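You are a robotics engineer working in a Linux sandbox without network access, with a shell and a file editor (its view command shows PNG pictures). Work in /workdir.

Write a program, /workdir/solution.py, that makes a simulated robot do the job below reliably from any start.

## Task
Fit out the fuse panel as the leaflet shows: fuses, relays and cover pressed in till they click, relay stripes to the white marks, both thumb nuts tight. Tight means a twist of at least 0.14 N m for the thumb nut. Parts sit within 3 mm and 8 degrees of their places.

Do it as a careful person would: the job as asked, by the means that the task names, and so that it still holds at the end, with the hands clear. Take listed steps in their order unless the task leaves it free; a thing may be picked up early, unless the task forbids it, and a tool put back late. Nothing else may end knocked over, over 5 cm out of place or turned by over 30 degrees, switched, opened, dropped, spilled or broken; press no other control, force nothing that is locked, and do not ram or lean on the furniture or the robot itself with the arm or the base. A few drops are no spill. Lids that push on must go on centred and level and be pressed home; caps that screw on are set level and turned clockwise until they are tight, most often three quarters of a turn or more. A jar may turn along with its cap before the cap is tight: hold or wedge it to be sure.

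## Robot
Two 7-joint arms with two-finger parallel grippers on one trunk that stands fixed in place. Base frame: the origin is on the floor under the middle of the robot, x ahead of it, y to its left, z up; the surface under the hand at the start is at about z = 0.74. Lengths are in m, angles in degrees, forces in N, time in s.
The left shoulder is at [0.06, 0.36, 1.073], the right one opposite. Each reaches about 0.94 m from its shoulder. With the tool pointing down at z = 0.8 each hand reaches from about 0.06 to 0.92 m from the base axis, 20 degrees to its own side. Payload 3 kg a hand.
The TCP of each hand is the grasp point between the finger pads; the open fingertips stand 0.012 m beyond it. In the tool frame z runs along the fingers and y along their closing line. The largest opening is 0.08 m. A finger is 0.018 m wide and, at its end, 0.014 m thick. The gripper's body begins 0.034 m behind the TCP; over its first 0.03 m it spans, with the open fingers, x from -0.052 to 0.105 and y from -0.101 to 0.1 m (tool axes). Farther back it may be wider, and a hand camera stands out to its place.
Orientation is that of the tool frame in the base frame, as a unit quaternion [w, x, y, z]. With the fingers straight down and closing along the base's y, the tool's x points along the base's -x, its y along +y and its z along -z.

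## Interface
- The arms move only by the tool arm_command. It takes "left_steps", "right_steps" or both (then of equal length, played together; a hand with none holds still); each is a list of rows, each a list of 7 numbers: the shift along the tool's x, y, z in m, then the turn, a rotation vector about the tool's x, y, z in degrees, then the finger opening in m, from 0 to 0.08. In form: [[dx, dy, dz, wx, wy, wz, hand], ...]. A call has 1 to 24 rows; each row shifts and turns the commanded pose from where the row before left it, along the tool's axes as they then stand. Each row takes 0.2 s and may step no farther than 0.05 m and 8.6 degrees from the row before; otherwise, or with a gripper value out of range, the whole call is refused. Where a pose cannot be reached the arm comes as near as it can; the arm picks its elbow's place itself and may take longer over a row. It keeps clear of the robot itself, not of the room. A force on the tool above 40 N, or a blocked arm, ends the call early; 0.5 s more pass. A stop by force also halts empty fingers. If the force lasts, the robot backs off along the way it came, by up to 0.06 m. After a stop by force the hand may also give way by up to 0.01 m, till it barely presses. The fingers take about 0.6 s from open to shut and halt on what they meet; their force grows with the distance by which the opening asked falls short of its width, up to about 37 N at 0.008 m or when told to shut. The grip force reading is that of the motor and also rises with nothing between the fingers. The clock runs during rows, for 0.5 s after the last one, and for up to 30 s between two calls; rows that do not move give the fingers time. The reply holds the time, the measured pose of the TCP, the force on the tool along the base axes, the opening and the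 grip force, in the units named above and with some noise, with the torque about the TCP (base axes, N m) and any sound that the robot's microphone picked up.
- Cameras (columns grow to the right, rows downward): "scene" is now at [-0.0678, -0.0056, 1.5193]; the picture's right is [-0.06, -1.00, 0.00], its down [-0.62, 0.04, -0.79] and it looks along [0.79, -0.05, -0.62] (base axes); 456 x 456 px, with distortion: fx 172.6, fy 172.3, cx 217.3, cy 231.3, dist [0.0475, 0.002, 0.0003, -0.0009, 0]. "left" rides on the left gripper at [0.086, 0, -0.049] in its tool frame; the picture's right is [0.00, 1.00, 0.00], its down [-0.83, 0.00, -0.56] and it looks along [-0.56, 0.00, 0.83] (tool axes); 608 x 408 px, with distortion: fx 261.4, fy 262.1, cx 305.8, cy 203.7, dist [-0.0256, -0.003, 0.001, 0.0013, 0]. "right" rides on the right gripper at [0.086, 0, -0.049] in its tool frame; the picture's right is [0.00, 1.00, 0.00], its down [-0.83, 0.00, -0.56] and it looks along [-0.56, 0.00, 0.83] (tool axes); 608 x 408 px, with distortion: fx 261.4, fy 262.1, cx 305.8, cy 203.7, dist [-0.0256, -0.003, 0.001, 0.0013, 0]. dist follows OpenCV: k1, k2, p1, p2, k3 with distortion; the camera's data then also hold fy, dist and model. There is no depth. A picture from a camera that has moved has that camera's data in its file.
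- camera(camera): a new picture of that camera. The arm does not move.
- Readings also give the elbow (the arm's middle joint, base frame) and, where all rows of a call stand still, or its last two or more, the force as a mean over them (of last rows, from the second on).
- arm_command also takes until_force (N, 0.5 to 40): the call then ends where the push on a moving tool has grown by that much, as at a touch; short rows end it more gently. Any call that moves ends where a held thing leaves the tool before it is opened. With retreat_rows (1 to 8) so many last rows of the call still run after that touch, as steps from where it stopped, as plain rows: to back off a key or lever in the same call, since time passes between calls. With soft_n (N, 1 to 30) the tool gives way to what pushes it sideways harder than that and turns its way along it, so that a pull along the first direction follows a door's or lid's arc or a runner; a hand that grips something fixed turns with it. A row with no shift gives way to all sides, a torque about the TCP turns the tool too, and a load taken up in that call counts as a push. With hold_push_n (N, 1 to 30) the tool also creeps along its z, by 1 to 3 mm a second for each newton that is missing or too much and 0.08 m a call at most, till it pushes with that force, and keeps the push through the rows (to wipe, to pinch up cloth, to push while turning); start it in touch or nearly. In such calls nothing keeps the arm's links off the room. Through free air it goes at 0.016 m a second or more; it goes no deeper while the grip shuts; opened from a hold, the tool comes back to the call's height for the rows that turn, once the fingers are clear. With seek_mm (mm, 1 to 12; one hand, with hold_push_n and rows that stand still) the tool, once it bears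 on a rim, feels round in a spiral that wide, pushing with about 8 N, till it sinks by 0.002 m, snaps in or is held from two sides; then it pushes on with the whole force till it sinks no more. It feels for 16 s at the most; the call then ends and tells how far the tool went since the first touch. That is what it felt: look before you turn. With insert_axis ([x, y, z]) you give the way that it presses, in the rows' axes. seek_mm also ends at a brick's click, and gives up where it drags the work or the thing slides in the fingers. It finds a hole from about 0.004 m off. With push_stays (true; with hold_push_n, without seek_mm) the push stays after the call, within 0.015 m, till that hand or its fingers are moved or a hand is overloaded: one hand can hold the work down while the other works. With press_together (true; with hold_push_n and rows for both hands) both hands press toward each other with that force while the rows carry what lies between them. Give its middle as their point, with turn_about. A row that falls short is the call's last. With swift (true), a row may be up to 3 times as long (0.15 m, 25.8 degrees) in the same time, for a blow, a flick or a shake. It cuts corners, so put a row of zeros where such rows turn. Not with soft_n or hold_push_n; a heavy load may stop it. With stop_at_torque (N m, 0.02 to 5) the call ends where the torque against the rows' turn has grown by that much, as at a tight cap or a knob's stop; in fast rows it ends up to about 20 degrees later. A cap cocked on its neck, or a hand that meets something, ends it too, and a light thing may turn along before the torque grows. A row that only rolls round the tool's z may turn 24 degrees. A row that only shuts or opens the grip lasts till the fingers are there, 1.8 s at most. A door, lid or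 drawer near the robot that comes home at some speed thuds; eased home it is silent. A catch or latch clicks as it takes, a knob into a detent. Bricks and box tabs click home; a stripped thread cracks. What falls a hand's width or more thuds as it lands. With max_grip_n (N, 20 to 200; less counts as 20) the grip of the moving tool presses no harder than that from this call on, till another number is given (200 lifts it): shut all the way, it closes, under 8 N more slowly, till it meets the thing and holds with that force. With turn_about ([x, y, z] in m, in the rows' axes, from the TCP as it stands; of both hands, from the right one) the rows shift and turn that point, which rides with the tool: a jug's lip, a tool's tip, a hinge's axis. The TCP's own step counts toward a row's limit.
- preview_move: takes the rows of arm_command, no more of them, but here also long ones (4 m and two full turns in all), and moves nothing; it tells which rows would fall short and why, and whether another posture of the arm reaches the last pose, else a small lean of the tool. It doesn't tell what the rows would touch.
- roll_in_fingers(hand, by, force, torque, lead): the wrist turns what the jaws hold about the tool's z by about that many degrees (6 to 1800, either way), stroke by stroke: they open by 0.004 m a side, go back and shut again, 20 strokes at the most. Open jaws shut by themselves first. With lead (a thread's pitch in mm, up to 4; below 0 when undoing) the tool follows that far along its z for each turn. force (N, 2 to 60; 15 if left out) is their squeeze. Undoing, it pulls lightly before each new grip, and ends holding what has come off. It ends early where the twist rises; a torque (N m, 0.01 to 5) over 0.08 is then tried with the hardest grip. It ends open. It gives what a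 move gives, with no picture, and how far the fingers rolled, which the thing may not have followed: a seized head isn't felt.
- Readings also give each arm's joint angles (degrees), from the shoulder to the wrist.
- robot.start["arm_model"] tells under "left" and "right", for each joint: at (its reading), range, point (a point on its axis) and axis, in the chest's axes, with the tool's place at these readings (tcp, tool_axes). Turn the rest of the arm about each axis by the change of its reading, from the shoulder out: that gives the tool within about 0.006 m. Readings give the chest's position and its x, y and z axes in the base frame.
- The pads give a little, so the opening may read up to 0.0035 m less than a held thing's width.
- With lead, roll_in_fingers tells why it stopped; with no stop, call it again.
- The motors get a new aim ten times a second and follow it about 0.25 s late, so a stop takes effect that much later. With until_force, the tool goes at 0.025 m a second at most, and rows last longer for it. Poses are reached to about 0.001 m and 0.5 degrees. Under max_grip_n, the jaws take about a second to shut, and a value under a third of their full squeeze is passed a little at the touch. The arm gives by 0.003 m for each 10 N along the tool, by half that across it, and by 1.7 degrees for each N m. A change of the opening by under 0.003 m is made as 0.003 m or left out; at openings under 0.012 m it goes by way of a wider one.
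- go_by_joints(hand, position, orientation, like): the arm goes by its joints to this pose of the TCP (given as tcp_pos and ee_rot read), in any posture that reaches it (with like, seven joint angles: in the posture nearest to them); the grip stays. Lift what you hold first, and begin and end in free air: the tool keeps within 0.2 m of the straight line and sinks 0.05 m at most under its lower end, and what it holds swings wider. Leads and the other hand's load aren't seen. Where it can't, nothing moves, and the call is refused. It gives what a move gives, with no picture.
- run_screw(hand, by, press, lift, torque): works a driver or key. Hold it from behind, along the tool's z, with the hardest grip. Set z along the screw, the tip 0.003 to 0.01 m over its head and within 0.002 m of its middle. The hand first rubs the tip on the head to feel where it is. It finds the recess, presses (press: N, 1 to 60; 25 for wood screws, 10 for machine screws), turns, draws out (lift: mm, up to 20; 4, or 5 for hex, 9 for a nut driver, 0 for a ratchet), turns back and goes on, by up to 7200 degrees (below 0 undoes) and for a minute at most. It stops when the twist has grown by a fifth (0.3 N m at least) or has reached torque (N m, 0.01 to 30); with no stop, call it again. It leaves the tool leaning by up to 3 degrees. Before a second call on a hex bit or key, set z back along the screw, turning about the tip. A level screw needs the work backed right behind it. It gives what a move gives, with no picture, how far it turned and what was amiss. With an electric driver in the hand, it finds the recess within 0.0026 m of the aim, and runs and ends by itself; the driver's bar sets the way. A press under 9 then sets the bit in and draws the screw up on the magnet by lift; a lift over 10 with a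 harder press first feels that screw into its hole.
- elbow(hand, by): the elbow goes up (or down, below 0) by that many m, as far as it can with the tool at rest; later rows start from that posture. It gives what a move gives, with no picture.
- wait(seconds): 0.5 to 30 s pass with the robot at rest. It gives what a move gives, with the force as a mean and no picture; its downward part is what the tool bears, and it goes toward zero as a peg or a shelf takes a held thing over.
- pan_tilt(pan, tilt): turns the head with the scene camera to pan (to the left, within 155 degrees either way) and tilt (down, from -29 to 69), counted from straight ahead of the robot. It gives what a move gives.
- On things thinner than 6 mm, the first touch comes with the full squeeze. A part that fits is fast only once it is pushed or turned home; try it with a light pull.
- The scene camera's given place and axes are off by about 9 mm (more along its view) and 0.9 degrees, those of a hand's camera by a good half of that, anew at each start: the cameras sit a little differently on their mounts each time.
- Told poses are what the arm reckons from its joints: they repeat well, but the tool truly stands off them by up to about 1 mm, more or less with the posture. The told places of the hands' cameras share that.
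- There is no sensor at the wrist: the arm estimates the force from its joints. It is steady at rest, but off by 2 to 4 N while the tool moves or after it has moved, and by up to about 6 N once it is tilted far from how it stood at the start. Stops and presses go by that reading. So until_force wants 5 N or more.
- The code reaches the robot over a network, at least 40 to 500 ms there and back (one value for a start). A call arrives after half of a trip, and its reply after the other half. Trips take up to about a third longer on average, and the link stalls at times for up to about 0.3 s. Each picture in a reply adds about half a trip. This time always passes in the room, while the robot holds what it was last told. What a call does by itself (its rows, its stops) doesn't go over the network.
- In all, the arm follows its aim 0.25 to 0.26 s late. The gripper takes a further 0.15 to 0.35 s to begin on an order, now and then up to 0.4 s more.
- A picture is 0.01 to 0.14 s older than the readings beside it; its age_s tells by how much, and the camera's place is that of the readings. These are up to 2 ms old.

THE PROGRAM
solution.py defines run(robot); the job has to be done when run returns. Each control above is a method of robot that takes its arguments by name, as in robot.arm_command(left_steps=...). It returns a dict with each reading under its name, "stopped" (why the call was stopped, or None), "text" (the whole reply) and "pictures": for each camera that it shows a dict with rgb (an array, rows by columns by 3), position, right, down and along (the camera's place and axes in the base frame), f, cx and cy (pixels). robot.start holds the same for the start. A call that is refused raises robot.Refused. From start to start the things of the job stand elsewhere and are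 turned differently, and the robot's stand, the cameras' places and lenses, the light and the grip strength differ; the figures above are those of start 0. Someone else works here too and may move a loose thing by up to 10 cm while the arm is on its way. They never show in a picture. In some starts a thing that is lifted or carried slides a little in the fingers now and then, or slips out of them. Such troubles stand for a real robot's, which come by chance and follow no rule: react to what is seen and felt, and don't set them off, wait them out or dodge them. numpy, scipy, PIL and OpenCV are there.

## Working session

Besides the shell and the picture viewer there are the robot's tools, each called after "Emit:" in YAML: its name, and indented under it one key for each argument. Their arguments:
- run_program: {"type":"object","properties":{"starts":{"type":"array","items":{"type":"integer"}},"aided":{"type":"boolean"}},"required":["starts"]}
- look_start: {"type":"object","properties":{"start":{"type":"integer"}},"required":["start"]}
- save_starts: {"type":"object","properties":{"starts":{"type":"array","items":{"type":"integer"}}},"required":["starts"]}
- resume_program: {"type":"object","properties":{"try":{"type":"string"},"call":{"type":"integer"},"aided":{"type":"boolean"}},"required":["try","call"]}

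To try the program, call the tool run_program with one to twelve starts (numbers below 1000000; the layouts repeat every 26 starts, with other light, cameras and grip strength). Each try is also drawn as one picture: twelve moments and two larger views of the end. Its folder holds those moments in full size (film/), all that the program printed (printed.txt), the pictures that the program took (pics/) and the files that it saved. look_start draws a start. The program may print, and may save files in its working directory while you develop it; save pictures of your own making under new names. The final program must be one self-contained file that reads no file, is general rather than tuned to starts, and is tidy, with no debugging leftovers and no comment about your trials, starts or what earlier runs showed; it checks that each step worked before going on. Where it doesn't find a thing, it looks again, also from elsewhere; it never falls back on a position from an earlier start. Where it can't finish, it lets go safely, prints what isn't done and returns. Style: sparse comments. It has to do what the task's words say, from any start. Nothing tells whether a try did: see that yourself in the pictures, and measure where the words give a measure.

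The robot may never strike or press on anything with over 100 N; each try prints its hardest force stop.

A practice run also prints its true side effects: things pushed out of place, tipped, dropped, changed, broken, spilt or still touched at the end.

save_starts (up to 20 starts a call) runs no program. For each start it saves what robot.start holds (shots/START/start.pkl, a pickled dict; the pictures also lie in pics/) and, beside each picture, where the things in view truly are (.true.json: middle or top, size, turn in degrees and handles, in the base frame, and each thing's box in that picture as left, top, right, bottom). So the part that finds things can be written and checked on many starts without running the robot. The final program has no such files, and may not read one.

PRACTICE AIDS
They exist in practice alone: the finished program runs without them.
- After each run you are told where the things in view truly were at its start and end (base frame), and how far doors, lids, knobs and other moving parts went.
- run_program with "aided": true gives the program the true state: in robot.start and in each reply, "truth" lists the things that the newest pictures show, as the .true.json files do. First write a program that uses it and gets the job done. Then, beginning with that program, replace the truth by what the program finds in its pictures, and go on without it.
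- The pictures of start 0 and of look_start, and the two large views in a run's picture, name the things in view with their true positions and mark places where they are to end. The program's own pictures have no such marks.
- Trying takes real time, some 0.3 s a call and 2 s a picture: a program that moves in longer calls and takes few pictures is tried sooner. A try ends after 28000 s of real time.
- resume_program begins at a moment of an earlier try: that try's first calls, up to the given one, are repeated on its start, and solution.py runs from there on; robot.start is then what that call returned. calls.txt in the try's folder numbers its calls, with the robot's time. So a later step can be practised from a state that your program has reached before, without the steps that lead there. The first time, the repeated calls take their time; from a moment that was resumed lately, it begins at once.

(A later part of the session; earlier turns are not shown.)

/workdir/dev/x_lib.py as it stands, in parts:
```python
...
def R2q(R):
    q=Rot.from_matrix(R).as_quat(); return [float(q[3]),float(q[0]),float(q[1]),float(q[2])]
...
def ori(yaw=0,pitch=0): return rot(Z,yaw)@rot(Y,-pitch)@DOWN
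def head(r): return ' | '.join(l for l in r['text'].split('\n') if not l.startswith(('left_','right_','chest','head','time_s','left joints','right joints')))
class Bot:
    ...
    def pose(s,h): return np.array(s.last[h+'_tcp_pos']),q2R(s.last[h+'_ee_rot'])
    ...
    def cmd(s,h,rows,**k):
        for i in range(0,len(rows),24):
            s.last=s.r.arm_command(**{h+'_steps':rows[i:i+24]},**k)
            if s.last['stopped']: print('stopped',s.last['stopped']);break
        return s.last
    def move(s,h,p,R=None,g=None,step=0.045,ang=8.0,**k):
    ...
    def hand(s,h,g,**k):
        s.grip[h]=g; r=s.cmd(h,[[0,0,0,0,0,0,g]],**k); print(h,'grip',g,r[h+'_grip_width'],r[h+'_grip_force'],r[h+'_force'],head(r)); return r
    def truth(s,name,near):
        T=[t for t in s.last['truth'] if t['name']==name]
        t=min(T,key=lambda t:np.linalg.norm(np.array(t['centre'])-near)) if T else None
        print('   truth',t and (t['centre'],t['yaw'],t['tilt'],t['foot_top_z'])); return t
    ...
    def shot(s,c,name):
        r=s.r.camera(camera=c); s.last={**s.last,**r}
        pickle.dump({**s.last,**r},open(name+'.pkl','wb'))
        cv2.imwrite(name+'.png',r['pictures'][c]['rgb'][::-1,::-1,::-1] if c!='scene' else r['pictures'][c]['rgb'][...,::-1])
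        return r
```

```bash
cd /workdir && grep -n "ROLL\|truth\|stopped" runs/008_start0/printed.txt | cut -c1-600 | sed -n 5,30p; python3 dev/mont.py tmp/m.png 2 1.0 runs/008_start0/n1.png runs/008_start0/n2.png runs/008_start0/n3.png runs/008_start0/n4.png; cat dev/mont.py
```

```text
22:   truth ([0.708, 0.053, 0.778], -90.0, 0, [0.76, 0.796])
26:   truth ([0.708, 0.053, 0.778], -90.0, 0, [0.76, 0.796])
34:   truth ([0.664, -0.167, 0.789], -90.0, 0, [0.787, 0.791])
35:stopped stopped in row 8 (right hand): the force on the tool changed by as much as was asked; the commanded pose now lies on the row's line, as far along as the tool got
37:   >> stopped in row 8 (right hand): the force on the tool changed by as much as was asked; the commanded pose now lies on the row's line, as far along as the tool got
38:   truth ([0.665, -0.166, 0.775], -90.0, 0, [0.773, 0.776])
41:   truth ([0.664, -0.166, 0.77], -90.0, 0, [0.769, 0.772])
49:   truth ([0.64, -0.168, 0.795], -87.0, 0, [0.788, 0.801])
50:stopped stopped in row 5 (right hand): the force on the tool changed by as much as was asked; the commanded pose now lies on the row's line, as far along as the tool got
52:   >> stopped in row 5 (right hand): the force on the tool changed by as much as was asked; the commanded pose now lies on the row's line, as far along as the tool got
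53:   truth ([0.639, -0.167, 0.784], -68.0, 0, [0.778, 0.791])
54:ROLL 98.9 [0.6375, -0.1671, 0.7951] [0.7, 0.1, 0.5] 0.0 -44.8 fingers rolled: 110.0 | strokes: 2 | stopped: the grip shut on nothing
55:   truth ([0.611, -0.266, 0.746], 83.0, 180, [0.74, 0.753])
56:ROLL 101.7 [0.6375, -0.1671, 0.7951] [0.7, 0.1, 0.5] 0.0 -44.8 fingers rolled: 0.0 | strokes: 0 | stopped: the jaws are shut, and hold nothing
57:   truth ([0.611, -0.266, 0.746], 83.0, 180, [0.74, 0.753])
58:ROLL 104.3 [0.6375, -0.1671, 0.7951] [0.6, 0.1, 0.4] 0.0 -44.8 fingers rolled: 0.0 | strokes: 0 | stopped: the jaws are shut, and hold nothing
59:   truth ([0.611, -0.266, 0.746], 83.0, 180, [0.74, 0.753])
60:ROLL 107.0 [0.6375, -0.1671, 0.7951] [0.6, 0.2, 0.5] 0.0 -44.8 fingers rolled: 0.0 | strokes: 0 | stopped: the jaws are shut, and hold nothing
61:   truth ([0.611, -0.266, 0.746], 83.0, 180, [0.74, 0.753])
73:   truth ([0.629, -0.026, 0.808], -90.0, 1, [0.786, 0.829])
74:stopped stopped in row 8 (left hand): the force on the tool changed by as much as was asked; the commanded pose now lies on the row's line, as far along as the tool got
76:   >> stopped in row 8 (left hand): the force on the tool changed by as much as was asked; the commanded pose now lies on the row's line, as far along as the tool got
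77:   truth ([0.629, -0.026, 0.794], -90.0, 0, [0.774, 0.814])
79:   truth ([0.63, -0.025, 0.781], -90.0, 0, [0.761, 0.801])
82:   truth ([0.63, -0.025, 0.781], -90.0, 0, [0.761, 0.801])
import sys,cv2,numpy as np
out,cols,scale=sys.argv[1],int(sys.argv[2]),float(sys.argv[3])
ims=[]
for f in sys.argv[4:]:
    im=cv2.imread(f)
    if '/pics/' in f and 'scene' not in f: im=im[::-1,::-1].copy()
    im=cv2.resize(im,None,fx=scale,fy=scale,interpolation=cv2.INTER_CUBIC if scale>=1 else cv2.INTER_AREA)
    cv2.putText(im,f.split('/')[-1][:-4],(3,14),0,0.5,(255,0,255),1)
    ims.append(im)
h=max(i.shape[0] for i in ims);w=max(i.shape[1] for i in ims)
ims=[cv2.copyMakeBorder(i,0,h-i.shape[0],0,w-i.shape[1],0) for i in ims]
while len(ims)%cols: ims.append(np.zeros_like(ims[0]))
cv2.imwrite(out,np.vstack([np.hstack(ims[i:i+cols]) for i in range(0,len(ims),cols)]))
```

View /workdir/tmp/m.png

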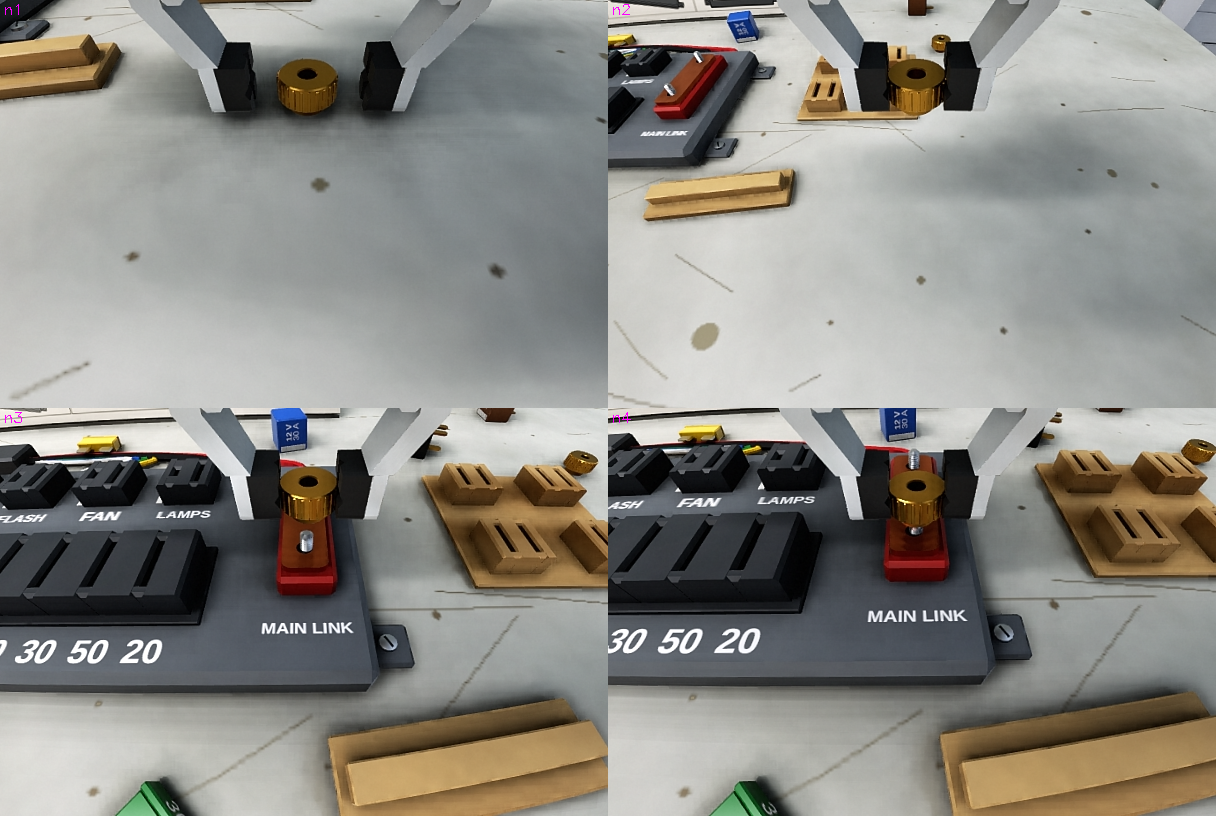

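```bash
cd /workdir && cat > dev/x6.py <<'EOF'
def run(robot):
    b=Bot(robot); A=np.array; b.grip['right']=0.0; h='right'
    def raw(rows,**k):
        r=b.cmd(h,rows,**k); print('RAW',k,r[h+'_tcp_pos'],r[h+'_force'],r[h+'_moment'],r[h+'_grip_width'],r[h+'_joint angles'][-1],r['time_s'],head(r)); b.c[h]=b.pose(h); return r
    s=A([0.6385,-0.167,0.78])
    def tr():
        r=robot.camera(camera=h); b.last={**b.last,**r}; b.truth('thumb nut',s)
    p,R=b.pose(h); print(p)
    p=p+A([-.0012,.0012,0])
    b.move(h,p); b.shot(h,'n3'); b.truth('thumb nut',s)
    b.move(h,p-Z*.02,step=.003,until_force=6); b.shot(h,'n4'); b.truth('thumb nut',s)
    raw([[0,0,0,0,0,0,0]]*4,hold_push_n=6); tr()
    for i in range(3):
        raw([[0,0,0,0,0,15,0]]*4,hold_push_n=5,stop_at_torque=0.15); b.shot(h,f'm{i}'); b.truth('thumb nut',s)
    raw([[0,0,-.001,0,0,0,0]]*6,until_force=8); b.shot(h,'m5'); b.truth('thumb nut',s)
    raw([[0,0,0,0,0,0,0]]*4); tr()
EOF
cat dev/x_lib.py dev/x6.py > solution.py
```

```text
(no output)
```

Emit:
resume_program:
  try: "008_start0"
  call: 56
  aided: true

```text
start 0: the program ran to its end; ended at 91 s after 16 calls; force stops 1, the hardest at 55 N; side effects: fb nut0 is still touched; picture: runs/009_start0/film.png
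truly, at the start (base frame, m): copper link middle [0.556, -0.226, 0.755], turned 7.0 degrees; green fuse middle [0.492, 0.102, 0.744], turned -103.0 degrees; yellow fuse middle [0.795, 0.011, 0.749], turned -16.0 degrees; orange fuse middle [0.525, 0.2, 0.744], turned -134.0 degrees; yellow fuse middle [0.45, -0.047, 0.744], turned -106.0 degrees; blue fuse middle [0.464, 0.201, 0.744], turned 6.0 degrees; green fuse middle [0.53, -0.112, 0.744], turned 139.0 degrees; red fuse middle [0.491, 0.023, 0.744], turned 84.0 degrees; yellow fuse middle [0.552, 0.069, 0.744], turned 139.0 degrees; black relay middle [0.796, -0.27, 0.753], turned -111.0 degrees; blue relay middle [0.814, -0.154, 0.753], turned 15.0 degrees; black relay middle [0.674, -0.44, 0.753], turned 157.0 degrees; brown relay middle [0.879, -0.38, 0.753], turned -90.0 degrees; thumb nut middle [0.533, -0.365, 0.746], turned -87.0 degrees; thumb nut middle [0.768, -0.4, 0.746], turned 92.0 degrees; fuse cover middle [0.668, 0.388, 0.76], turned -3.0 degrees
truly, at the end (base frame, m): copper link middle [0.664, -0.166, 0.77], turned -90.0 degrees; green fuse middle [0.492, 0.102, 0.744], turned -103.0 degrees; yellow fuse middle [0.795, 0.011, 0.749], turned -16.0 degrees; orange fuse middle [0.525, 0.2, 0.744], turned -134.0 degrees; yellow fuse middle [0.45, -0.047, 0.744], turned -106.0 degrees; blue fuse middle [0.464, 0.201, 0.744], turned 6.0 degrees; green fuse middle [0.53, -0.112, 0.744], turned 139.0 degrees; red fuse middle [0.491, 0.023, 0.744], turned 84.0 degrees; yellow fuse middle [0.552, 0.069, 0.744], turned 139.0 degrees; black relay middle [0.796, -0.27, 0.753], turned -111.0 degrees; blue relay middle [0.814, -0.154, 0.753], turned 15.0 degrees; black relay middle [0.708, 0.053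, 0.778], turned -90.0 degrees; brown relay middle [0.879, -0.38, 0.753], turned -90.0 degrees; thumb nut middle [0.639, -0.167, 0.784], turned 150.0 degrees; thumb nut middle [0.768, -0.4, 0.746], turned 92.0 degrees; fuse cover middle [0.668, 0.388, 0.76], turned -3.0 degrees
 0, [0.788, 0.801])
stopped stopped in row 5 (right hand): the force on the tool changed by as much as was asked; the commanded pose now lies on the row's line, as far along as the tool got
right err mm [-0.4 -1.1  9.6] deg [-0.11  0.   -0.11] F [1.0, -0.7, 0.5] w 0.0201 t 79.1 q [24, 35, -6, 113, 7, 32, 14]
   >> stopped in row 5 (right hand): the force on the tool changed by as much as was asked; the commanded pose now lies on the row's line, as far along as the tool got
   truth ([0.639, -0.167, 0.784], -88.0, 0, [0.778, 0.791])
RAW {'hold_push_n': 6} [0.6367, -0.167, 0.7944] [-1.5, -3.3, 5.0] [0.17, 0.17, 0.11] 0.0201 14.3 81.1 
   truth ([0.639, -0.167, 0.784], -88.0, 0, [0.778, 0.791])
RAW {'hold_push_n': 5, 'stop_at_torque': 0.15} [0.638, -0.1646, 0.794] [6.7, 1.7, 2.3] [-0.04, 0.33, 0.11] 0.0201 66.1 83.1 
   truth ([0.639, -0.167, 0.784], -148.0, 0, [0.778, 0.791])
RAW {'hold_push_n': 5, 'stop_at_torque': 0.15} [0.641, -0.1644, 0.7935] [11.4, 3.7, 4.2] [0.04, 0.02, 0.09] 0.0201 118.9 85.1 
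   truth ([0.639, -0.167, 0.784], 152.0, 0, [0.778, 0.791])
stopped stopped in row 3 (right hand): the force on the tool passed its limit at 55 N (the readings are from after the stop); the commanded pose is now the measured one
RAW {'hold_push_n': 5, 'stop_at_torque': 0.15} [0.6339, -0.1715, 0.7868] [6.5, -3.7, -3.8] [0.34, 0.42, 0.17] 0.0188 118.9 86.8 right hand out of reach, approached as far as the arm can: row 2 (row 2: joint 7 at its end (1 is at the shoulder); short by 0.0 m and 9.0 degrees) | stops so far: 1, the hardest at 55 N | stopped in row 3 (right hand): the force on the tool passed its limit at 55 N (the readings are from after the stop); the commanded pose is now the measured one
   truth ([0.639, -0.167, 0.784], 150.0, 0, [0.778, 0.791])
stopped stopped in row 3 (right hand): the force on the tool changed by as much as was asked; the commanded pose now lies on the row's line, as far along as the tool got
RAW {'until_force': 8} [0.6339, -0.1715, 0.7868] [6.2, -2.4, -0.3] [0.24, 0.27, 0.2] 0.0188 119.1 88.5 stops so far: 1, the hardest at 55 N | stopped in row 3 (right hand): the force on the tool changed by as much as was asked; the commanded pose now lies on the row's line, as far along as the tool got
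   truth ([0.639, -0.167, 0.784], 150.0, 0, [0.778, 0.791])
RAW {} [0.6339, -0.1715, 0.7868] [6.5, -2.6, -0.8] [0.24, 0.28, 0.19] 0.0188 119.1 90.5 stops so far: 1, the hardest at 55 N
   truth ([0.639, -0.167, 0.784], 150.0, 0, [0.778, 0.791])
```

```bash
cd /workdir && cat > dev/x6.py <<'EOF'
def run(robot):
    b=Bot(robot); A=np.array; b.grip['right']=0.0; h='right'
    def raw(rows,**k):
        r=b.cmd(h,rows,**k); print('RAW',list(k),r[h+'_tcp_pos'],r[h+'_force'],r[h+'_moment'],r[h+'_grip_width'],r[h+'_joint angles'][-1],r['time_s'],head(r)[:150]); b.c[h]=b.pose(h); return r
    s=A([0.6385,-0.167,0.78])
    def tr():
        r=robot.camera(camera=h); b.last={**b.last,**r}; b.truth('thumb nut',s)
    p,R=b.pose(h); print(p)
    p=p+A([-.0012,.0012,0])
    b.move(h,p); off=[-.0022,0,0]
    raw([[0,0,0,0,0,-20,0]]*10,turn_about=off); b.shot(h,'n3'); b.truth('thumb nut',s)
    p,R=b.pose(h)
    b.move(h,p-Z*.02,step=.003,until_force=6); b.shot(h,'n4'); b.truth('thumb nut',s)
    raw([[0,0,0,0,0,0,0]]*2+[[0,0,0,0,0,14,0]]*20,hold_push_n=5,stop_at_torque=0.25,turn_about=off); b.shot(h,f'm0'); b.truth('thumb nut',s)
    b.hand(h,.032); tr()
    p,R=b.pose(h); p=p+R@A(off); p[2]=.7925
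    b.last=robot.go_by_joints(hand=h,position=[float(v) for v in p+Z*.03],orientation=R2q(ori(0))); b.c[h]=(p+Z*.03,ori(0)); tr()
    b.move(h,p,step=.01); b.shot(h,'m1')
    for i in range(4):
        b.last=r=robot.roll_in_fingers(hand='right',by=1800,force=15,torque=0.2,lead=1.0); print('ROLL',r['time_s'],r['right_tcp_pos'],r['right_force'],r['right_moment'],r['right_grip_width'],r['right_joint angles'][-1],head(r)); b.shot('right',f'n{5+i}'); b.truth('thumb nut',s)
        if 'stopped' in head(r): break
EOF
cat dev/x_lib.py dev/x6.py > solution.py
```

```text
(no output)
```

Emit:
resume_program:
  try: "008_start0"
  call: 56
  aided: true

```text
start 0: the program ran to its end; ended at 244 s after 19 calls; force stops 0; side effects: none; picture: runs/010_start0/film.png
truly, at the start (base frame, m): copper link middle [0.556, -0.226, 0.755], turned 7.0 degrees; green fuse middle [0.492, 0.102, 0.744], turned -103.0 degrees; yellow fuse middle [0.795, 0.011, 0.749], turned -16.0 degrees; orange fuse middle [0.525, 0.2, 0.744], turned -134.0 degrees; yellow fuse middle [0.45, -0.047, 0.744], turned -106.0 degrees; blue fuse middle [0.464, 0.201, 0.744], turned 6.0 degrees; green fuse middle [0.53, -0.112, 0.744], turned 139.0 degrees; red fuse middle [0.491, 0.023, 0.744], turned 84.0 degrees; yellow fuse middle [0.552, 0.069, 0.744], turned 139.0 degrees; black relay middle [0.796, -0.27, 0.753], turned -111.0 degrees; blue relay middle [0.814, -0.154, 0.753], turned 15.0 degrees; black relay middle [0.674, -0.44, 0.753], turned 157.0 degrees; brown relay middle [0.879, -0.38, 0.753], turned -90.0 degrees; thumb nut middle [0.533, -0.365, 0.746], turned -87.0 degrees; thumb nut middle [0.768, -0.4, 0.746], turned 92.0 degrees; fuse cover middle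 [0.668, 0.388, 0.76], turned -3.0 degrees
truly, at the end (base frame, m): copper link middle [0.664, -0.166, 0.77], turned -90.0 degrees; green fuse middle [0.492, 0.102, 0.744], turned -103.0 degrees; yellow fuse middle [0.795, 0.011, 0.749], turned -16.0 degrees; orange fuse middle [0.525, 0.2, 0.744], turned -134.0 degrees; yellow fuse middle [0.45, -0.047, 0.744], turned -106.0 degrees; blue fuse middle [0.464, 0.201, 0.744], turned 6.0 degrees; green fuse middle [0.53, -0.112, 0.744], turned 139.0 degrees; red fuse middle [0.491, 0.023, 0.744], turned 84.0 degrees; yellow fuse middle [0.552, 0.069, 0.744], turned 139.0 degrees; blue relay middle [0.814, -0.154, 0.753], turned 15.0 degrees; black relay middle [0.708, 0.053, 0.778], turned -90.0 degrees; thumb nut middle [0.639, -0.167, 0.778], turned 97.0 degrees; fuse cover middle [0.668, 0.388, 0.76], turned -3.0 degrees; link rest middle [0.556, -0.226, 0.747], turned -83.0 degrees; relay holder middle [0.695, -0.315, 0.748], turned -90.0 degrees; fuse holder middle [0.645, 0.235, 0.749], turned -90.0 degrees
[ 0.6383 -0.1671  0.8048]
right err mm [-0.8 -0.1 -1. ] deg [-0.23  0.   -0.11] F [1.6, -0.1, 0.9] w 0.0201 t 76.8 q [25, 34, -6, 114, 6, 33, 14]
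RAW ['turn_about'] [0.6408, -0.1659, 0.804] [1.8, -1.2, -0.6] [0.23, 0.18, 0.05] 0.0201 -159.4 79.6 
   truth ([0.637, -0.167, 0.794], 113.0, 1, [0.788, 0.801])
stopped stopped in row 5 (right hand): the force on the tool changed by as much as was asked; the commanded pose now lies on the row's line, as far along as the tool got
right err mm [ 0.  -0.8 10.1] deg [-0.25  0.07  0.58] F [1.8, -3.9, 1.3] w 0.0188 t 82.0 q [-13, 41, 32, 111, -35, 38, -159]
   >> stopped in row 5 (right hand): the force on the tool changed by as much as was asked; the commanded pose now lies on the row's line, as far along as the tool got
   truth ([0.639, -0.167, 0.784], 88.0, 0, [0.778, 0.791])
RAW ['hold_push_n', 'stop_at_torque', 'turn_about'] [0.6392, -0.1659, 0.7931] [0.4, -5.1, 6.5] [0.16, 0.25, -0.06] 0.0188 84.5 88.3 
   truth ([0.639, -0.167, 0.784], 168.0, 0, [0.777, 0.79])
right grip 0.032 0.0317 0.0 [1.5, 0.0, -0.4] 
   truth ([0.639, -0.167, 0.784], 168.0, 0, [0.777, 0.79])
   truth ([0.639, -0.167, 0.784], -135.0, 0, [0.777, 0.79])
right err mm [0.22 0.27 0.2 ] deg [0. 0. 0.] F [1.3, -1.0, 0.5] w 0.0317 t 95.2 q [-6, 39, 24, 112, -27, 35, 36]
ROLL 157.7 [0.6396, -0.167, 0.7912] [1.8, -0.4, 0.2] [0.16, 0.27, 0.12] 0.0323 116.0 fingers rolled: 1010.0 | strokes: 7
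   truth ([0.639, -0.167, 0.781], -64.0, 0, [0.775, 0.788])
ROLL 219.9 [0.6403, -0.1677, 0.7887] [1.4, 0.8, 0.1] [-0.02, 0.34, 0.08] 0.032 115.3 fingers rolled: 900.0 | strokes: 6
   truth ([0.639, -0.167, 0.779], 135.0, 0, [0.772, 0.785])
ROLL 243.5 [0.6395, -0.1677, 0.7887] [1.2, -0.6, 0.3] [0.1, 0.22, -0.09] 0.0304 -41.6 fingers rolled: 45.0 | strokes: 2 | stopped: the twist at the wrist rose to the torque asked for
   truth ([0.639, -0.167, 0.778], 97.0, 0, [0.772, 0.785])
```

```bash
cd /workdir && cut -c1-330 runs/010_start0/printed.txt
```

```text
[ 0.6383 -0.1671  0.8048]
right err mm [-0.8 -0.1 -1. ] deg [-0.23  0.   -0.11] F [1.6, -0.1, 0.9] w 0.0201 t 76.8 q [25, 34, -6, 114, 6, 33, 14]
RAW ['turn_about'] [0.6408, -0.1659, 0.804] [1.8, -1.2, -0.6] [0.23, 0.18, 0.05] 0.0201 -159.4 79.6 
   truth ([0.637, -0.167, 0.794], 113.0, 1, [0.788, 0.801])
stopped stopped in row 5 (right hand): the force on the tool changed by as much as was asked; the commanded pose now lies on the row's line, as far along as the tool got
right err mm [ 0.  -0.8 10.1] deg [-0.25  0.07  0.58] F [1.8, -3.9, 1.3] w 0.0188 t 82.0 q [-13, 41, 32, 111, -35, 38, -159]
   >> stopped in row 5 (right hand): the force on the tool changed by as much as was asked; the commanded pose now lies on the row's line, as far along as the tool got
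   truth ([0.639, -0.167, 0.784], 88.0, 0, [0.778, 0.791])
RAW ['hold_push_n', 'stop_at_torque', 'turn_about'] [0.6392, -0.1659, 0.7931] [0.4, -5.1, 6.5] [0.16, 0.25, -0.06] 0.0188 84.5 88.3 
   truth ([0.639, -0.167, 0.784], 168.0, 0, [0.777, 0.79])
right grip 0.032 0.0317 0.0 [1.5, 0.0, -0.4] 
   truth ([0.639, -0.167, 0.784], 168.0, 0, [0.777, 0.79])
   truth ([0.639, -0.167, 0.784], -135.0, 0, [0.777, 0.79])
right err mm [0.22 0.27 0.2 ] deg [0. 0. 0.] F [1.3, -1.0, 0.5] w 0.0317 t 95.2 q [-6, 39, 24, 112, -27, 35, 36]
ROLL 157.7 [0.6396, -0.167, 0.7912] [1.8, -0.4, 0.2] [0.16, 0.27, 0.12] 0.0323 116.0 fingers rolled: 1010.0 | strokes: 7
   truth ([0.639, -0.167, 0.781], -64.0, 0, [0.775, 0.788])
ROLL 219.9 [0.6403, -0.1677, 0.7887] [1.4, 0.8, 0.1] [-0.02, 0.34, 0.08] 0.032 115.3 fingers rolled: 900.0 | strokes: 6
   truth ([0.639, -0.167, 0.779], 135.0, 0, [0.772, 0.785])
ROLL 243.5 [0.6395, -0.1677, 0.7887] [1.2, -0.6, 0.3] [0.1, 0.22, -0.09] 0.0304 -41.6 fingers rolled: 45.0 | strokes: 2 | stopped: the twist at the wrist rose to the torque asked for
   truth ([0.639, -0.167, 0.778], 97.0, 0, [0.772, 0.785])
```

```bash
cd /workdir && tail -8 runs/010_start0/calls.txt; cat > dev/x6.py <<'EOF'
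def run(robot):
    b=Bot(robot); A=np.array; h='right'; b.grip[h]=.031
    def raw(rows,**k):
        r=b.cmd(h,rows,**k); print('RAW',list(k),r[h+'_tcp_pos'],r[h+'_force'],r[h+'_moment'],r[h+'_grip_width'],r[h+'_grip_force'],r[h+'_joint angles'][-1],r['time_s'],head(r)[:150]); b.c[h]=b.pose(h); return r
    s=A([0.6385,-0.167,0.78])
    def tr():
        r=robot.camera(camera=h); b.last={**b.last,**r}; b.truth('thumb nut',s)
    tr()
    for tq in (.2,.3,.4,.6):
        b.last=r=robot.roll_in_fingers(hand='right',by=90,force=15,torque=tq,lead=1.0); print('ROLL',tq,r['time_s'],r['right_tcp_pos'],r['right_force'],r['right_moment'],r['right_grip_width'],r['right_joint angles'][-1],head(r)); tr()
    raw([[0,0,0,0,0,0,0]]*4); 
    for i in range(8):
        raw([[0,0,0,0,0,1,0]]*2+[[0,0,0,0,0,0,0]]*2); tr()
EOF
cat dev/x_lib.py dev/x6.py > solution.py
```

```text
68 95.2 s arm_command
69 95.4 s camera
70 157.7 s roll_in_fingers
71 158.1 s camera
72 219.9 s roll_in_fingers
73 220.2 s camera
74 243.5 s roll_in_fingers
75 243.7 s camera
```

```bash
cd /workdir && tail -16 solution.py && ls runs | tail -4
```

```text
        pickle.dump({**s.last,**r},open(name+'.pkl','wb'))
        cv2.imwrite(name+'.png',r['pictures'][c]['rgb'][::-1,::-1,::-1] if c!='scene' else r['pictures'][c]['rgb'][...,::-1])
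        return r
def run(robot):
    b=Bot(robot); A=np.array; h='right'; b.grip[h]=.031
    def raw(rows,**k):
        r=b.cmd(h,rows,**k); print('RAW',list(k),r[h+'_tcp_pos'],r[h+'_force'],r[h+'_moment'],r[h+'_grip_width'],r[h+'_grip_force'],r[h+'_joint angles'][-1],r['time_s'],head(r)[:150]); b.c[h]=b.pose(h); return r
    s=A([0.6385,-0.167,0.78])
    def tr():
        r=robot.camera(camera=h); b.last={**b.last,**r}; b.truth('thumb nut',s)
    tr()
    for tq in (.2,.3,.4,.6):
        b.last=r=robot.roll_in_fingers(hand='right',by=90,force=15,torque=tq,lead=1.0); print('ROLL',tq,r['time_s'],r['right_tcp_pos'],r['right_force'],r['right_moment'],r['right_grip_width'],r['right_joint angles'][-1],head(r)); tr()
    raw([[0,0,0,0,0,0,0]]*4); 
    for i in range(8):
        raw([[0,0,0,0,0,1,0]]*2+[[0,0,0,0,0,0,0]]*2); tr()
007_start0
008_start0
009_start0
010_start0
```

Emit:
resume_program:
  try: "010_start0"
  call: 74
  aided: true

```text
start 0: the program ran to its end; ended at 320 s after 26 calls; force stops 0; side effects: fb nut0 is still touched; picture: runs/011_start0/film.png
truly, at the start (base frame, m): copper link middle [0.556, -0.226, 0.755], turned 7.0 degrees; green fuse middle [0.492, 0.102, 0.744], turned -103.0 degrees; yellow fuse middle [0.795, 0.011, 0.749], turned -16.0 degrees; orange fuse middle [0.525, 0.2, 0.744], turned -134.0 degrees; yellow fuse middle [0.45, -0.047, 0.744], turned -106.0 degrees; blue fuse middle [0.464, 0.201, 0.744], turned 6.0 degrees; green fuse middle [0.53, -0.112, 0.744], turned 139.0 degrees; red fuse middle [0.491, 0.023, 0.744], turned 84.0 degrees; yellow fuse middle [0.552, 0.069, 0.744], turned 139.0 degrees; black relay middle [0.796, -0.27, 0.753], turned -111.0 degrees; blue relay middle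 [0.814, -0.154, 0.753], turned 15.0 degrees; black relay middle [0.674, -0.44, 0.753], turned 157.0 degrees; brown relay middle [0.879, -0.38, 0.753], turned -90.0 degrees; thumb nut middle [0.533, -0.365, 0.746], turned -87.0 degrees; thumb nut middle [0.768, -0.4, 0.746], turned 92.0 degrees; fuse cover middle [0.668, 0.388, 0.76], turned -3.0 degrees
truly, at the end (base frame, m): copper link middle [0.664, -0.166, 0.77], turned -90.0 degrees; green fuse middle [0.492, 0.102, 0.744], turned -103.0 degrees; yellow fuse middle [0.795, 0.011, 0.749], turned -16.0 degrees; orange fuse middle [0.525, 0.2, 0.744], turned -134.0 degrees; yellow fuse middle [0.45, -0.047, 0.744], turned -106.0 degrees; blue fuse middle [0.464, 0.201, 0.744], turned 6.0 degrees; green fuse middle [0.53, -0.112, 0.744], turned 139.0 degrees; red fuse middle [0.491, 0.023, 0.744], turned 84.0 degrees; yellow fuse middle [0.552, 0.069, 0.744], turned 139.0 degrees; blue relay middle [0.814, -0.154, 0.753], turned 15.0 degrees; black relay middle [0.708, 0.053, 0.778], turned -90.0 degrees; thumb nut middle [0.639, -0.167, 0.778], turned 84.0 degrees; thumb nut middle [0.768, -0.4, 0.746], turned 92.0 degrees; fuse cover middle [0.668, 0.388, 0.76], turned -3.0 degrees; link rest middle [0.556, -0.226, 0.747], turned -83.0 degrees; relay holder middle [0.695, -0.315, 0.748], turned -90.0 degrees
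   truth ([0.639, -0.167, 0.778], 97.0, 0, [0.772, 0.785])
ROLL 0.2 252.5 [0.6385, -0.1668, 0.7887] [2.0, 0.2, 0.1] [0.08, 0.34, 0.05] 0.031 35.6 fingers rolled: 90.0 | strokes: 2
   truth ([0.639, -0.167, 0.778], 96.0, 0, [0.772, 0.785])
ROLL 0.3 262.4 [0.6402, -0.1653, 0.789] [2.3, 0.0, 0.5] [0.16, 0.43, 0.05] 0.031 112.6 fingers rolled: 90.0 | strokes: 2
   truth ([0.639, -0.167, 0.778], 96.0, 0, [0.772, 0.785])
ROLL 0.4 285.9 [0.6398, -0.1681, 0.7896] [1.7, 0.0, 0.3] [0.15, 0.3, 0.03] 0.03 86.2 fingers rolled: 90.0 | strokes: 2
   truth ([0.639, -0.167, 0.778], 95.0, 0, [0.772, 0.785])
ROLL 0.6 301.5 [0.6389, -0.1671, 0.789] [0.4, 0.5, 0.1] [-0.08, 0.31, 0.06] 0.032 111.3 fingers rolled: 90.0 | strokes: 2
   truth ([0.639, -0.167, 0.778], 95.0, 0, [0.772, 0.785])
RAW [] [0.6392, -0.1672, 0.789] [3.3, 0.0, 0.2] [-0.12, 0.18, 0.09] 0.0188 36.8 111.2 303.8 
RAW [] [0.6393, -0.1672, 0.789] [-0.9, -0.1, 1.8] [-0.01, 0.44, 0.27] 0.0188 37.1 110.5 305.4 
   truth ([0.639, -0.167, 0.778], 94.0, 0, [0.772, 0.785])
RAW [] [0.6392, -0.1672, 0.789] [-0.4, 0.3, 2.1] [-0.07, 0.35, 0.3] 0.0188 36.9 109.8 307.4 
   truth ([0.639, -0.167, 0.778], 93.0, 0, [0.772, 0.785])
RAW [] [0.6392, -0.1671, 0.789] [2.1, -0.1, 1.1] [0.06, 0.4, 0.3] 0.0188 36.9 111.6 309.5 
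   truth ([0.639, -0.167, 0.778], 91.0, 0, [0.772, 0.785])
RAW [] [0.6392, -0.1671, 0.789] [1.4, 0.9, 0.8] [0.06, 0.39, 0.27] 0.0188 36.8 111.4 311.6 
   truth ([0.639, -0.167, 0.778], 89.0, 0, [0.772, 0.785])
RAW [] [0.6392, -0.1671, 0.7889] [0.6, 0.3, 0.7] [-0.04, 0.38, 0.41] 0.0188 36.8 112.3 313.6 
   truth ([0.639, -0.167, 0.778], 88.0, 0, [0.772, 0.785])
RAW [] [0.6391, -0.1671, 0.7889] [1.8, 0.5, 0.3] [-0.07, 0.35, 0.34] 0.0188 37.2 112.8 315.5 
   truth ([0.639, -0.167, 0.778], 86.0, 0, [0.772, 0.785])
RAW [] [0.6391, -0.1671, 0.7889] [1.8, 0.5, 0.7] [-0.32, 0.14, 0.55] 0.0188 36.6 114.0 317.6 
   truth ([0.639, -0.167, 0.778], 84.0, 0, [0.772, 0.785])
RAW [] [0.6391, -0.1671, 0.7889] [1.0, -0.4, 0.9] [0.16, 0.26, 0.42] 0.0191 36.7 114.9 319.6 
   truth ([0.639, -0.167, 0.778], 84.0, 0, [0.772, 0.785])
```

```bash
cd /workdir
tail -3 runs/011_start0/calls.txt; cat > dev/x6.py <<'EOF'
def run(robot):
    b=Bot(robot); A=np.array; h='right'; b.grip[h]=.031
    def raw(rows,**k):
        r=b.cmd(h,rows,**k); print('RAW',r[h+'_moment'][2],r[h+'_grip_width'],r[h+'_joint angles'][-1],head(r)[:150],end=''); b.c[h]=b.pose(h); return r
    s=A([0.6385,-0.167,0.78])
    def tr():
        r=robot.camera(camera=h); b.last={**b.last,**r}; b.truth('thumb nut',s)
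    raw([[0,0,0,0,0,0,.031]]);raw([[0,0,0,0,0,-20,.031]]*6); tr()
    raw([[0,0,0,0,0,0,0]]); raw([[0,0,0,0,0,0,0]]*4); tr()
    for i in range(14):
        raw([[0,0,0,0,0,2,0]]*3+[[0,0,0,0,0,0,0]]*3); tr()
    raw([[0,0,0,0,0,0,.031]]);raw([[0,0,0,0,0,0,.031]]*4); tr()
EOF
cat dev/x_lib.py dev/x6.py > solution.py
```

```text
98 317.8 s camera
99 319.6 s arm_command
100 319.8 s camera
```

Emit:
resume_program:
  try: "011_start0"
  call: 99
  aided: true

```text
start 0: the program ran to its end; ended at 364 s after 37 calls; force stops 0; side effects: none; picture: runs/012_start0/film.png
truly, at the start (base frame, m): copper link middle [0.556, -0.226, 0.755], turned 7.0 degrees; green fuse middle [0.492, 0.102, 0.744], turned -103.0 degrees; yellow fuse middle [0.795, 0.011, 0.749], turned -16.0 degrees; orange fuse middle [0.525, 0.2, 0.744], turned -134.0 degrees; yellow fuse middle [0.45, -0.047, 0.744], turned -106.0 degrees; blue fuse middle [0.464, 0.201, 0.744], turned 6.0 degrees; green fuse middle [0.53, -0.112, 0.744], turned 139.0 degrees; red fuse middle [0.491, 0.023, 0.744], turned 84.0 degrees; yellow fuse middle [0.552, 0.069, 0.744], turned 139.0 degrees; black relay middle [0.796, -0.27, 0.753], turned -111.0 degrees; blue relay middle [0.814, -0.154, 0.753], turned 15.0 degrees; black relay middle [0.674, -0.44, 0.753], turned 157.0 degrees; brown relay middle [0.879, -0.38, 0.753], turned -90.0 degrees; thumb nut middle [0.533, -0.365, 0.746], turned -87.0 degrees; thumb nut middle [0.768, -0.4, 0.746], turned 92.0 degrees; fuse cover middle [0.668, 0.388, 0.76], turned -3.0 degrees
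truly, at the end (base frame, m): copper link middle [0.664, -0.166, 0.77], turned -91.0 degrees; green fuse middle [0.492, 0.102, 0.744], turned -103.0 degrees; yellow fuse middle [0.795, 0.011, 0.749], turned -16.0 degrees; orange fuse middle [0.525, 0.2, 0.744], turned -134.0 degrees; yellow fuse middle [0.45, -0.047, 0.744], turned -106.0 degrees; blue fuse middle [0.464, 0.201, 0.744], turned 6.0 degrees; green fuse middle [0.53, -0.112, 0.744], turned 139.0 degrees; red fuse middle [0.491, 0.023, 0.744], turned 84.0 degrees; yellow fuse middle [0.552, 0.069, 0.744], turned 139.0 degrees; black relay middle [0.796, -0.27, 0.753], turned -111.0 degrees; blue relay middle [0.814, -0.154, 0.753], turned 15.0 degrees; black relay middle [0.708, 0.053, 0.778], turned -90.0 degrees; brown relay middle [0.879, -0.38, 0.753], turned -90.0 degrees; thumb nut middle [0.639, -0.167, 0.778], turned 80.0 degrees; fuse cover middle [0.668, 0.388, 0.76], turned -3.0 degrees; link rest middle [0.556, -0.226, 0.747], turned -83.0 degrees
RAW 0.18 0.031 115.4 RAW 0.07 0.031 9.9    truth ([0.639, -0.167, 0.778], 84.0, 0, [0.772, 0.785])
RAW -0.11 0.0201 10.1 RAW 0.1 0.0201 10.2    truth ([0.639, -0.167, 0.778], 84.0, 0, [0.772, 0.785])
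RAW 0.22 0.0201 15.2    truth ([0.639, -0.167, 0.778], 84.0, 0, [0.772, 0.785])
RAW -0.08 0.0198 20.9    truth ([0.639, -0.167, 0.778], 84.0, 0, [0.772, 0.785])
RAW 0.04 0.0191 26.1    truth ([0.639, -0.167, 0.778], 84.0, 0, [0.772, 0.785])
RAW 0.01 0.0188 31.3    truth ([0.639, -0.167, 0.778], 84.0, 0, [0.772, 0.785])
RAW 0.47 0.0191 35.9    truth ([0.639, -0.167, 0.778], 83.0, 0, [0.772, 0.785])
RAW 0.22 0.0195 41.4    truth ([0.639, -0.167, 0.778], 82.0, 0, [0.772, 0.785])
RAW 0.27 0.0198 46.8    truth ([0.639, -0.167, 0.778], 82.0, 0, [0.772, 0.785])
RAW 0.01 0.0201 52.2    truth ([0.639, -0.167, 0.778], 82.0, 0, [0.772, 0.785])
RAW 0.27 0.0198 57.3    truth ([0.639, -0.167, 0.778], 81.0, 0, [0.772, 0.785])
RAW -0.17 0.0195 62.9    truth ([0.639, -0.167, 0.778], 82.0, 0, [0.772, 0.785])
RAW -0.06 0.0191 67.6    truth ([0.639, -0.167, 0.778], 82.0, 0, [0.772, 0.785])
RAW 0.11 0.0188 72.8    truth ([0.639, -0.167, 0.778], 82.0, 0, [0.772, 0.785])
RAW 0.39 0.0191 78.0    truth ([0.639, -0.167, 0.778], 81.0, 0, [0.772, 0.785])
RAW 0.16 0.0195 83.3    truth ([0.639, -0.167, 0.778], 80.0, 0, [0.772, 0.785])
RAW 0.04 0.0307 83.4 RAW 0.03 0.0307 83.4    truth ([0.639, -0.167, 0.778], 80.0, 0, [0.772, 0.785])
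```

```bash
cd /workdir
ls shots/3 shots/3/pics; python3 - <<'EOF'
import cv2,numpy as np,glob
ims=[]
for s in range(26):
    f=glob.glob(f'/workdir/shots/{s}/pics/*scene.png')[0]
    im=cv2.imread(f)[150:330,80:360]
    cv2.putText(im,str(s),(3,14),0,0.5,(255,0,255),1); ims.append(im)
while len(ims)%5: ims.append(np.zeros_like(ims[0]))
cv2.imwrite('/workdir/tmp/m.png',np.vstack([np.hstack(ims[i:i+5]) for i in range(0,len(ims),5)]))
EOF
```

```text
shots/3:
pics
start.pkl

shots/3/pics:
000_left.json
000_left.png
000_left.true.json
000_right.json
000_right.png
000_right.true.json
000_scene.json
000_scene.png
000_scene.true.json
```

View /workdir/tmp/m.png

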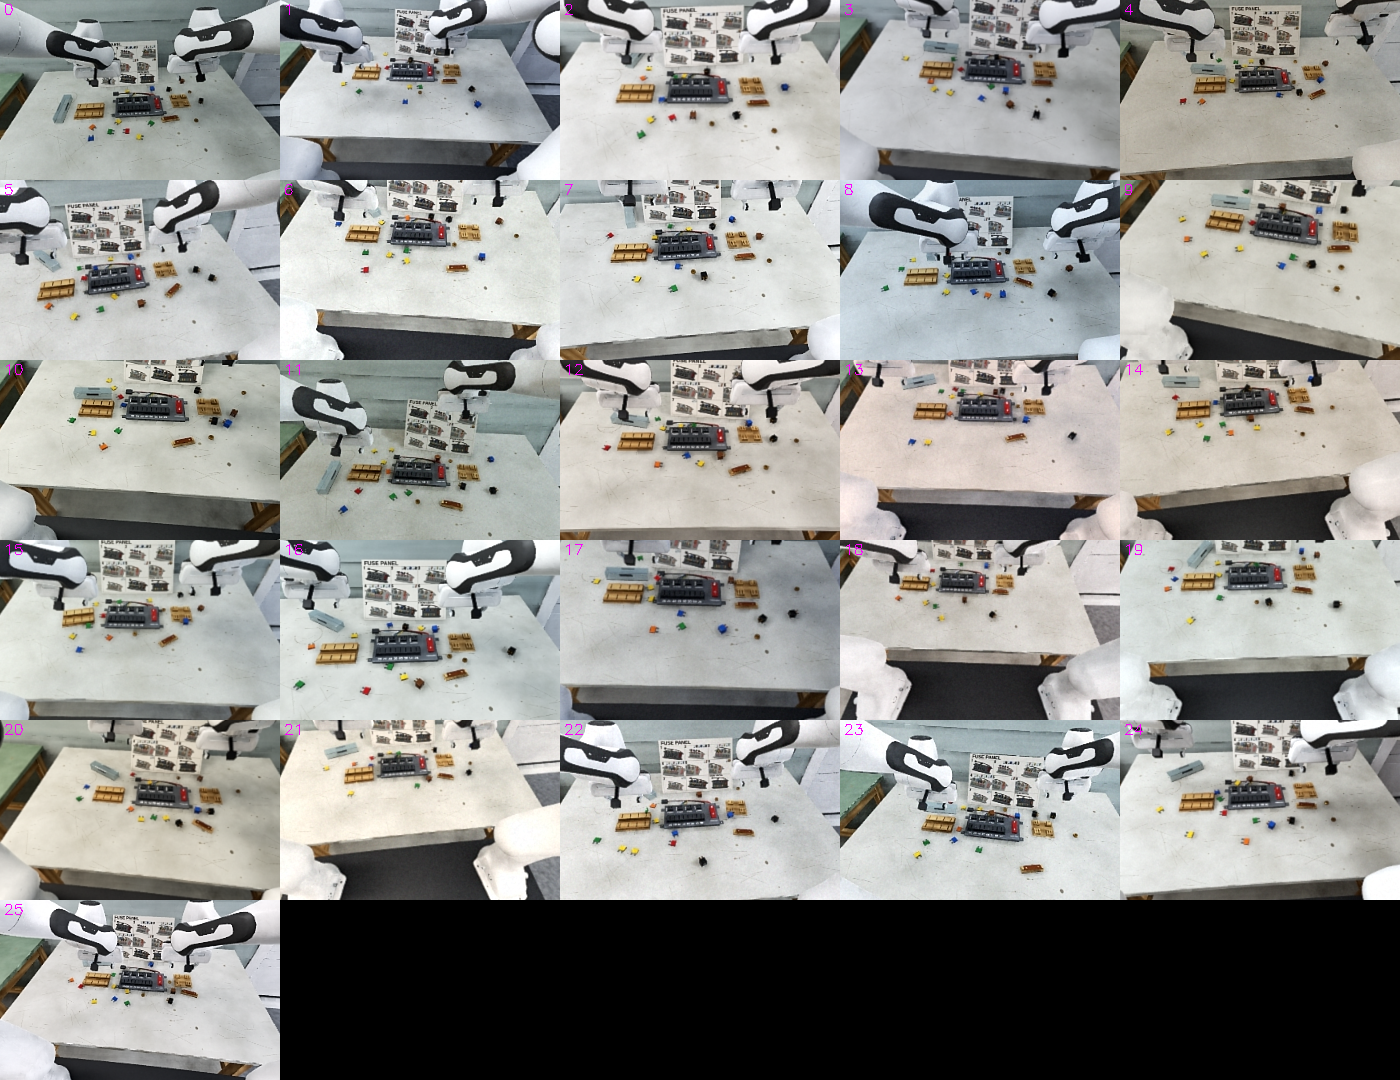

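```bash
cd /workdir && cat dev/truth.py; python3 - <<'EOF'
import sys; sys.path.insert(0,'dev')
from truth import truth
T=truth(0)
import json
print(type(T)); 
for t in (T if isinstance(T,list) else T.values()): print({k:v for k,v in t.items() if k not in('box','box_px')})
EOF
```

```text
import json
def truth(s):
    th={}
    for c in ('scene','left','right'):
        for t in json.load(open(f'/workdir/shots/{s}/pics/000_{c}.true.json'))['things']:
            th[(t['name'],tuple(t['centre']))]=t
    return [th[k] for k in sorted(th)]
if __name__=='__main__':
  import numpy as np
  for s in range(26):
    T=truth(s);print('--',s,len(T),end=' ')
    for t in T:
        c=t['centre'];r=min(np.hypot(c[0]-.06,c[1]-y) for y in(.36,-.36))
        nom={'fuse':(88,.744),'relay':(90,.753),'nut':(0,.746),'link':(0,.755),'cover':(0,.76)}[t['name'].split()[1]]
        if t['tilt']!=nom[0] or abs(c[2]-nom[1])>1e-4 or r>0.82: print(f"| {t['name']} {c} y{t['yaw']:.0f} t{t['tilt']} r{r:.2f}",end=' ')
    print()
<class 'list'>
{'name': 'black relay', 'centre': [0.674, -0.44, 0.753], 'size': [0.026, 0.026, 0.036], 'yaw': 157.0, 'tilt': 90, 'foot_top_z': [0.74, 0.766]}
{'name': 'black relay', 'centre': [0.796, -0.27, 0.753], 'size': [0.026, 0.026, 0.036], 'yaw': -111.0, 'tilt': 90, 'foot_top_z': [0.74, 0.766]}
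{'name': 'blue fuse', 'centre': [0.464, 0.201, 0.744], 'size': [0.009, 0.029, 0.034], 'yaw': 6.0, 'tilt': 88, 'foot_top_z': [0.739, 0.749]}
{'name': 'blue relay', 'centre': [0.814, -0.154, 0.753], 'size': [0.026, 0.026, 0.036], 'yaw': 15.0, 'tilt': 90, 'foot_top_z': [0.74, 0.766]}
{'name': 'brown relay', 'centre': [0.879, -0.38, 0.753], 'size': [0.026, 0.026, 0.036], 'yaw': -90.0, 'tilt': 90, 'foot_top_z': [0.74, 0.766]}
{'name': 'copper link', 'centre': [0.556, -0.226, 0.755], 'size': [0.02, 0.076, 0.003], 'yaw': 7.0, 'tilt': 0, 'foot_top_z': [0.754, 0.757]}
{'name': 'fuse cover', 'centre': [0.668, 0.388, 0.76], 'size': [0.193, 0.045, 0.04], 'yaw': -3.0, 'tilt': 0, 'foot_top_z': [0.74, 0.78]}
{'name': 'green fuse', 'centre': [0.492, 0.102, 0.744], 'size': [0.009, 0.029, 0.034], 'yaw': -103.0, 'tilt': 88, 'foot_top_z': [0.739, 0.749]}
{'name': 'green fuse', 'centre': [0.53, -0.112, 0.744], 'size': [0.009, 0.029, 0.034], 'yaw': 139.0, 'tilt': 88, 'foot_top_z': [0.739, 0.749]}
{'name': 'orange fuse', 'centre': [0.525, 0.2, 0.744], 'size': [0.009, 0.029, 0.034], 'yaw': -134.0, 'tilt': 88, 'foot_top_z': [0.739, 0.749]}
{'name': 'red fuse', 'centre': [0.491, 0.023, 0.744], 'size': [0.009, 0.029, 0.034], 'yaw': 84.0, 'tilt': 88, 'foot_top_z': [0.739, 0.749]}
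{'name': 'thumb nut', 'centre': [0.533, -0.365, 0.746], 'size': [0.021, 0.021, 0.013], 'yaw': -87.0, 'tilt': 0, 'foot_top_z': [0.74, 0.753]}
{'name': 'thumb nut', 'centre': [0.768, -0.4, 0.746], 'size': [0.021, 0.021, 0.013], 'yaw': 92.0, 'tilt': 0, 'foot_top_z': [0.74, 0.753]}
{'name': 'yellow fuse', 'centre': [0.45, -0.047, 0.744], 'size': [0.009, 0.029, 0.034], 'yaw': -106.0, 'tilt': 88, 'foot_top_z': [0.739, 0.749]}
{'name': 'yellow fuse', 'centre': [0.552, 0.069, 0.744], 'size': [0.009, 0.029, 0.034], 'yaw': 139.0, 'tilt': 88, 'foot_top_z': [0.739, 0.749]}
{'name': 'yellow fuse', 'centre': [0.795, 0.011, 0.749], 'size': [0.009, 0.029, 0.034], 'yaw': -16.0, 'tilt': 100, 'foot_top_z': [0.74, 0.758]}
```

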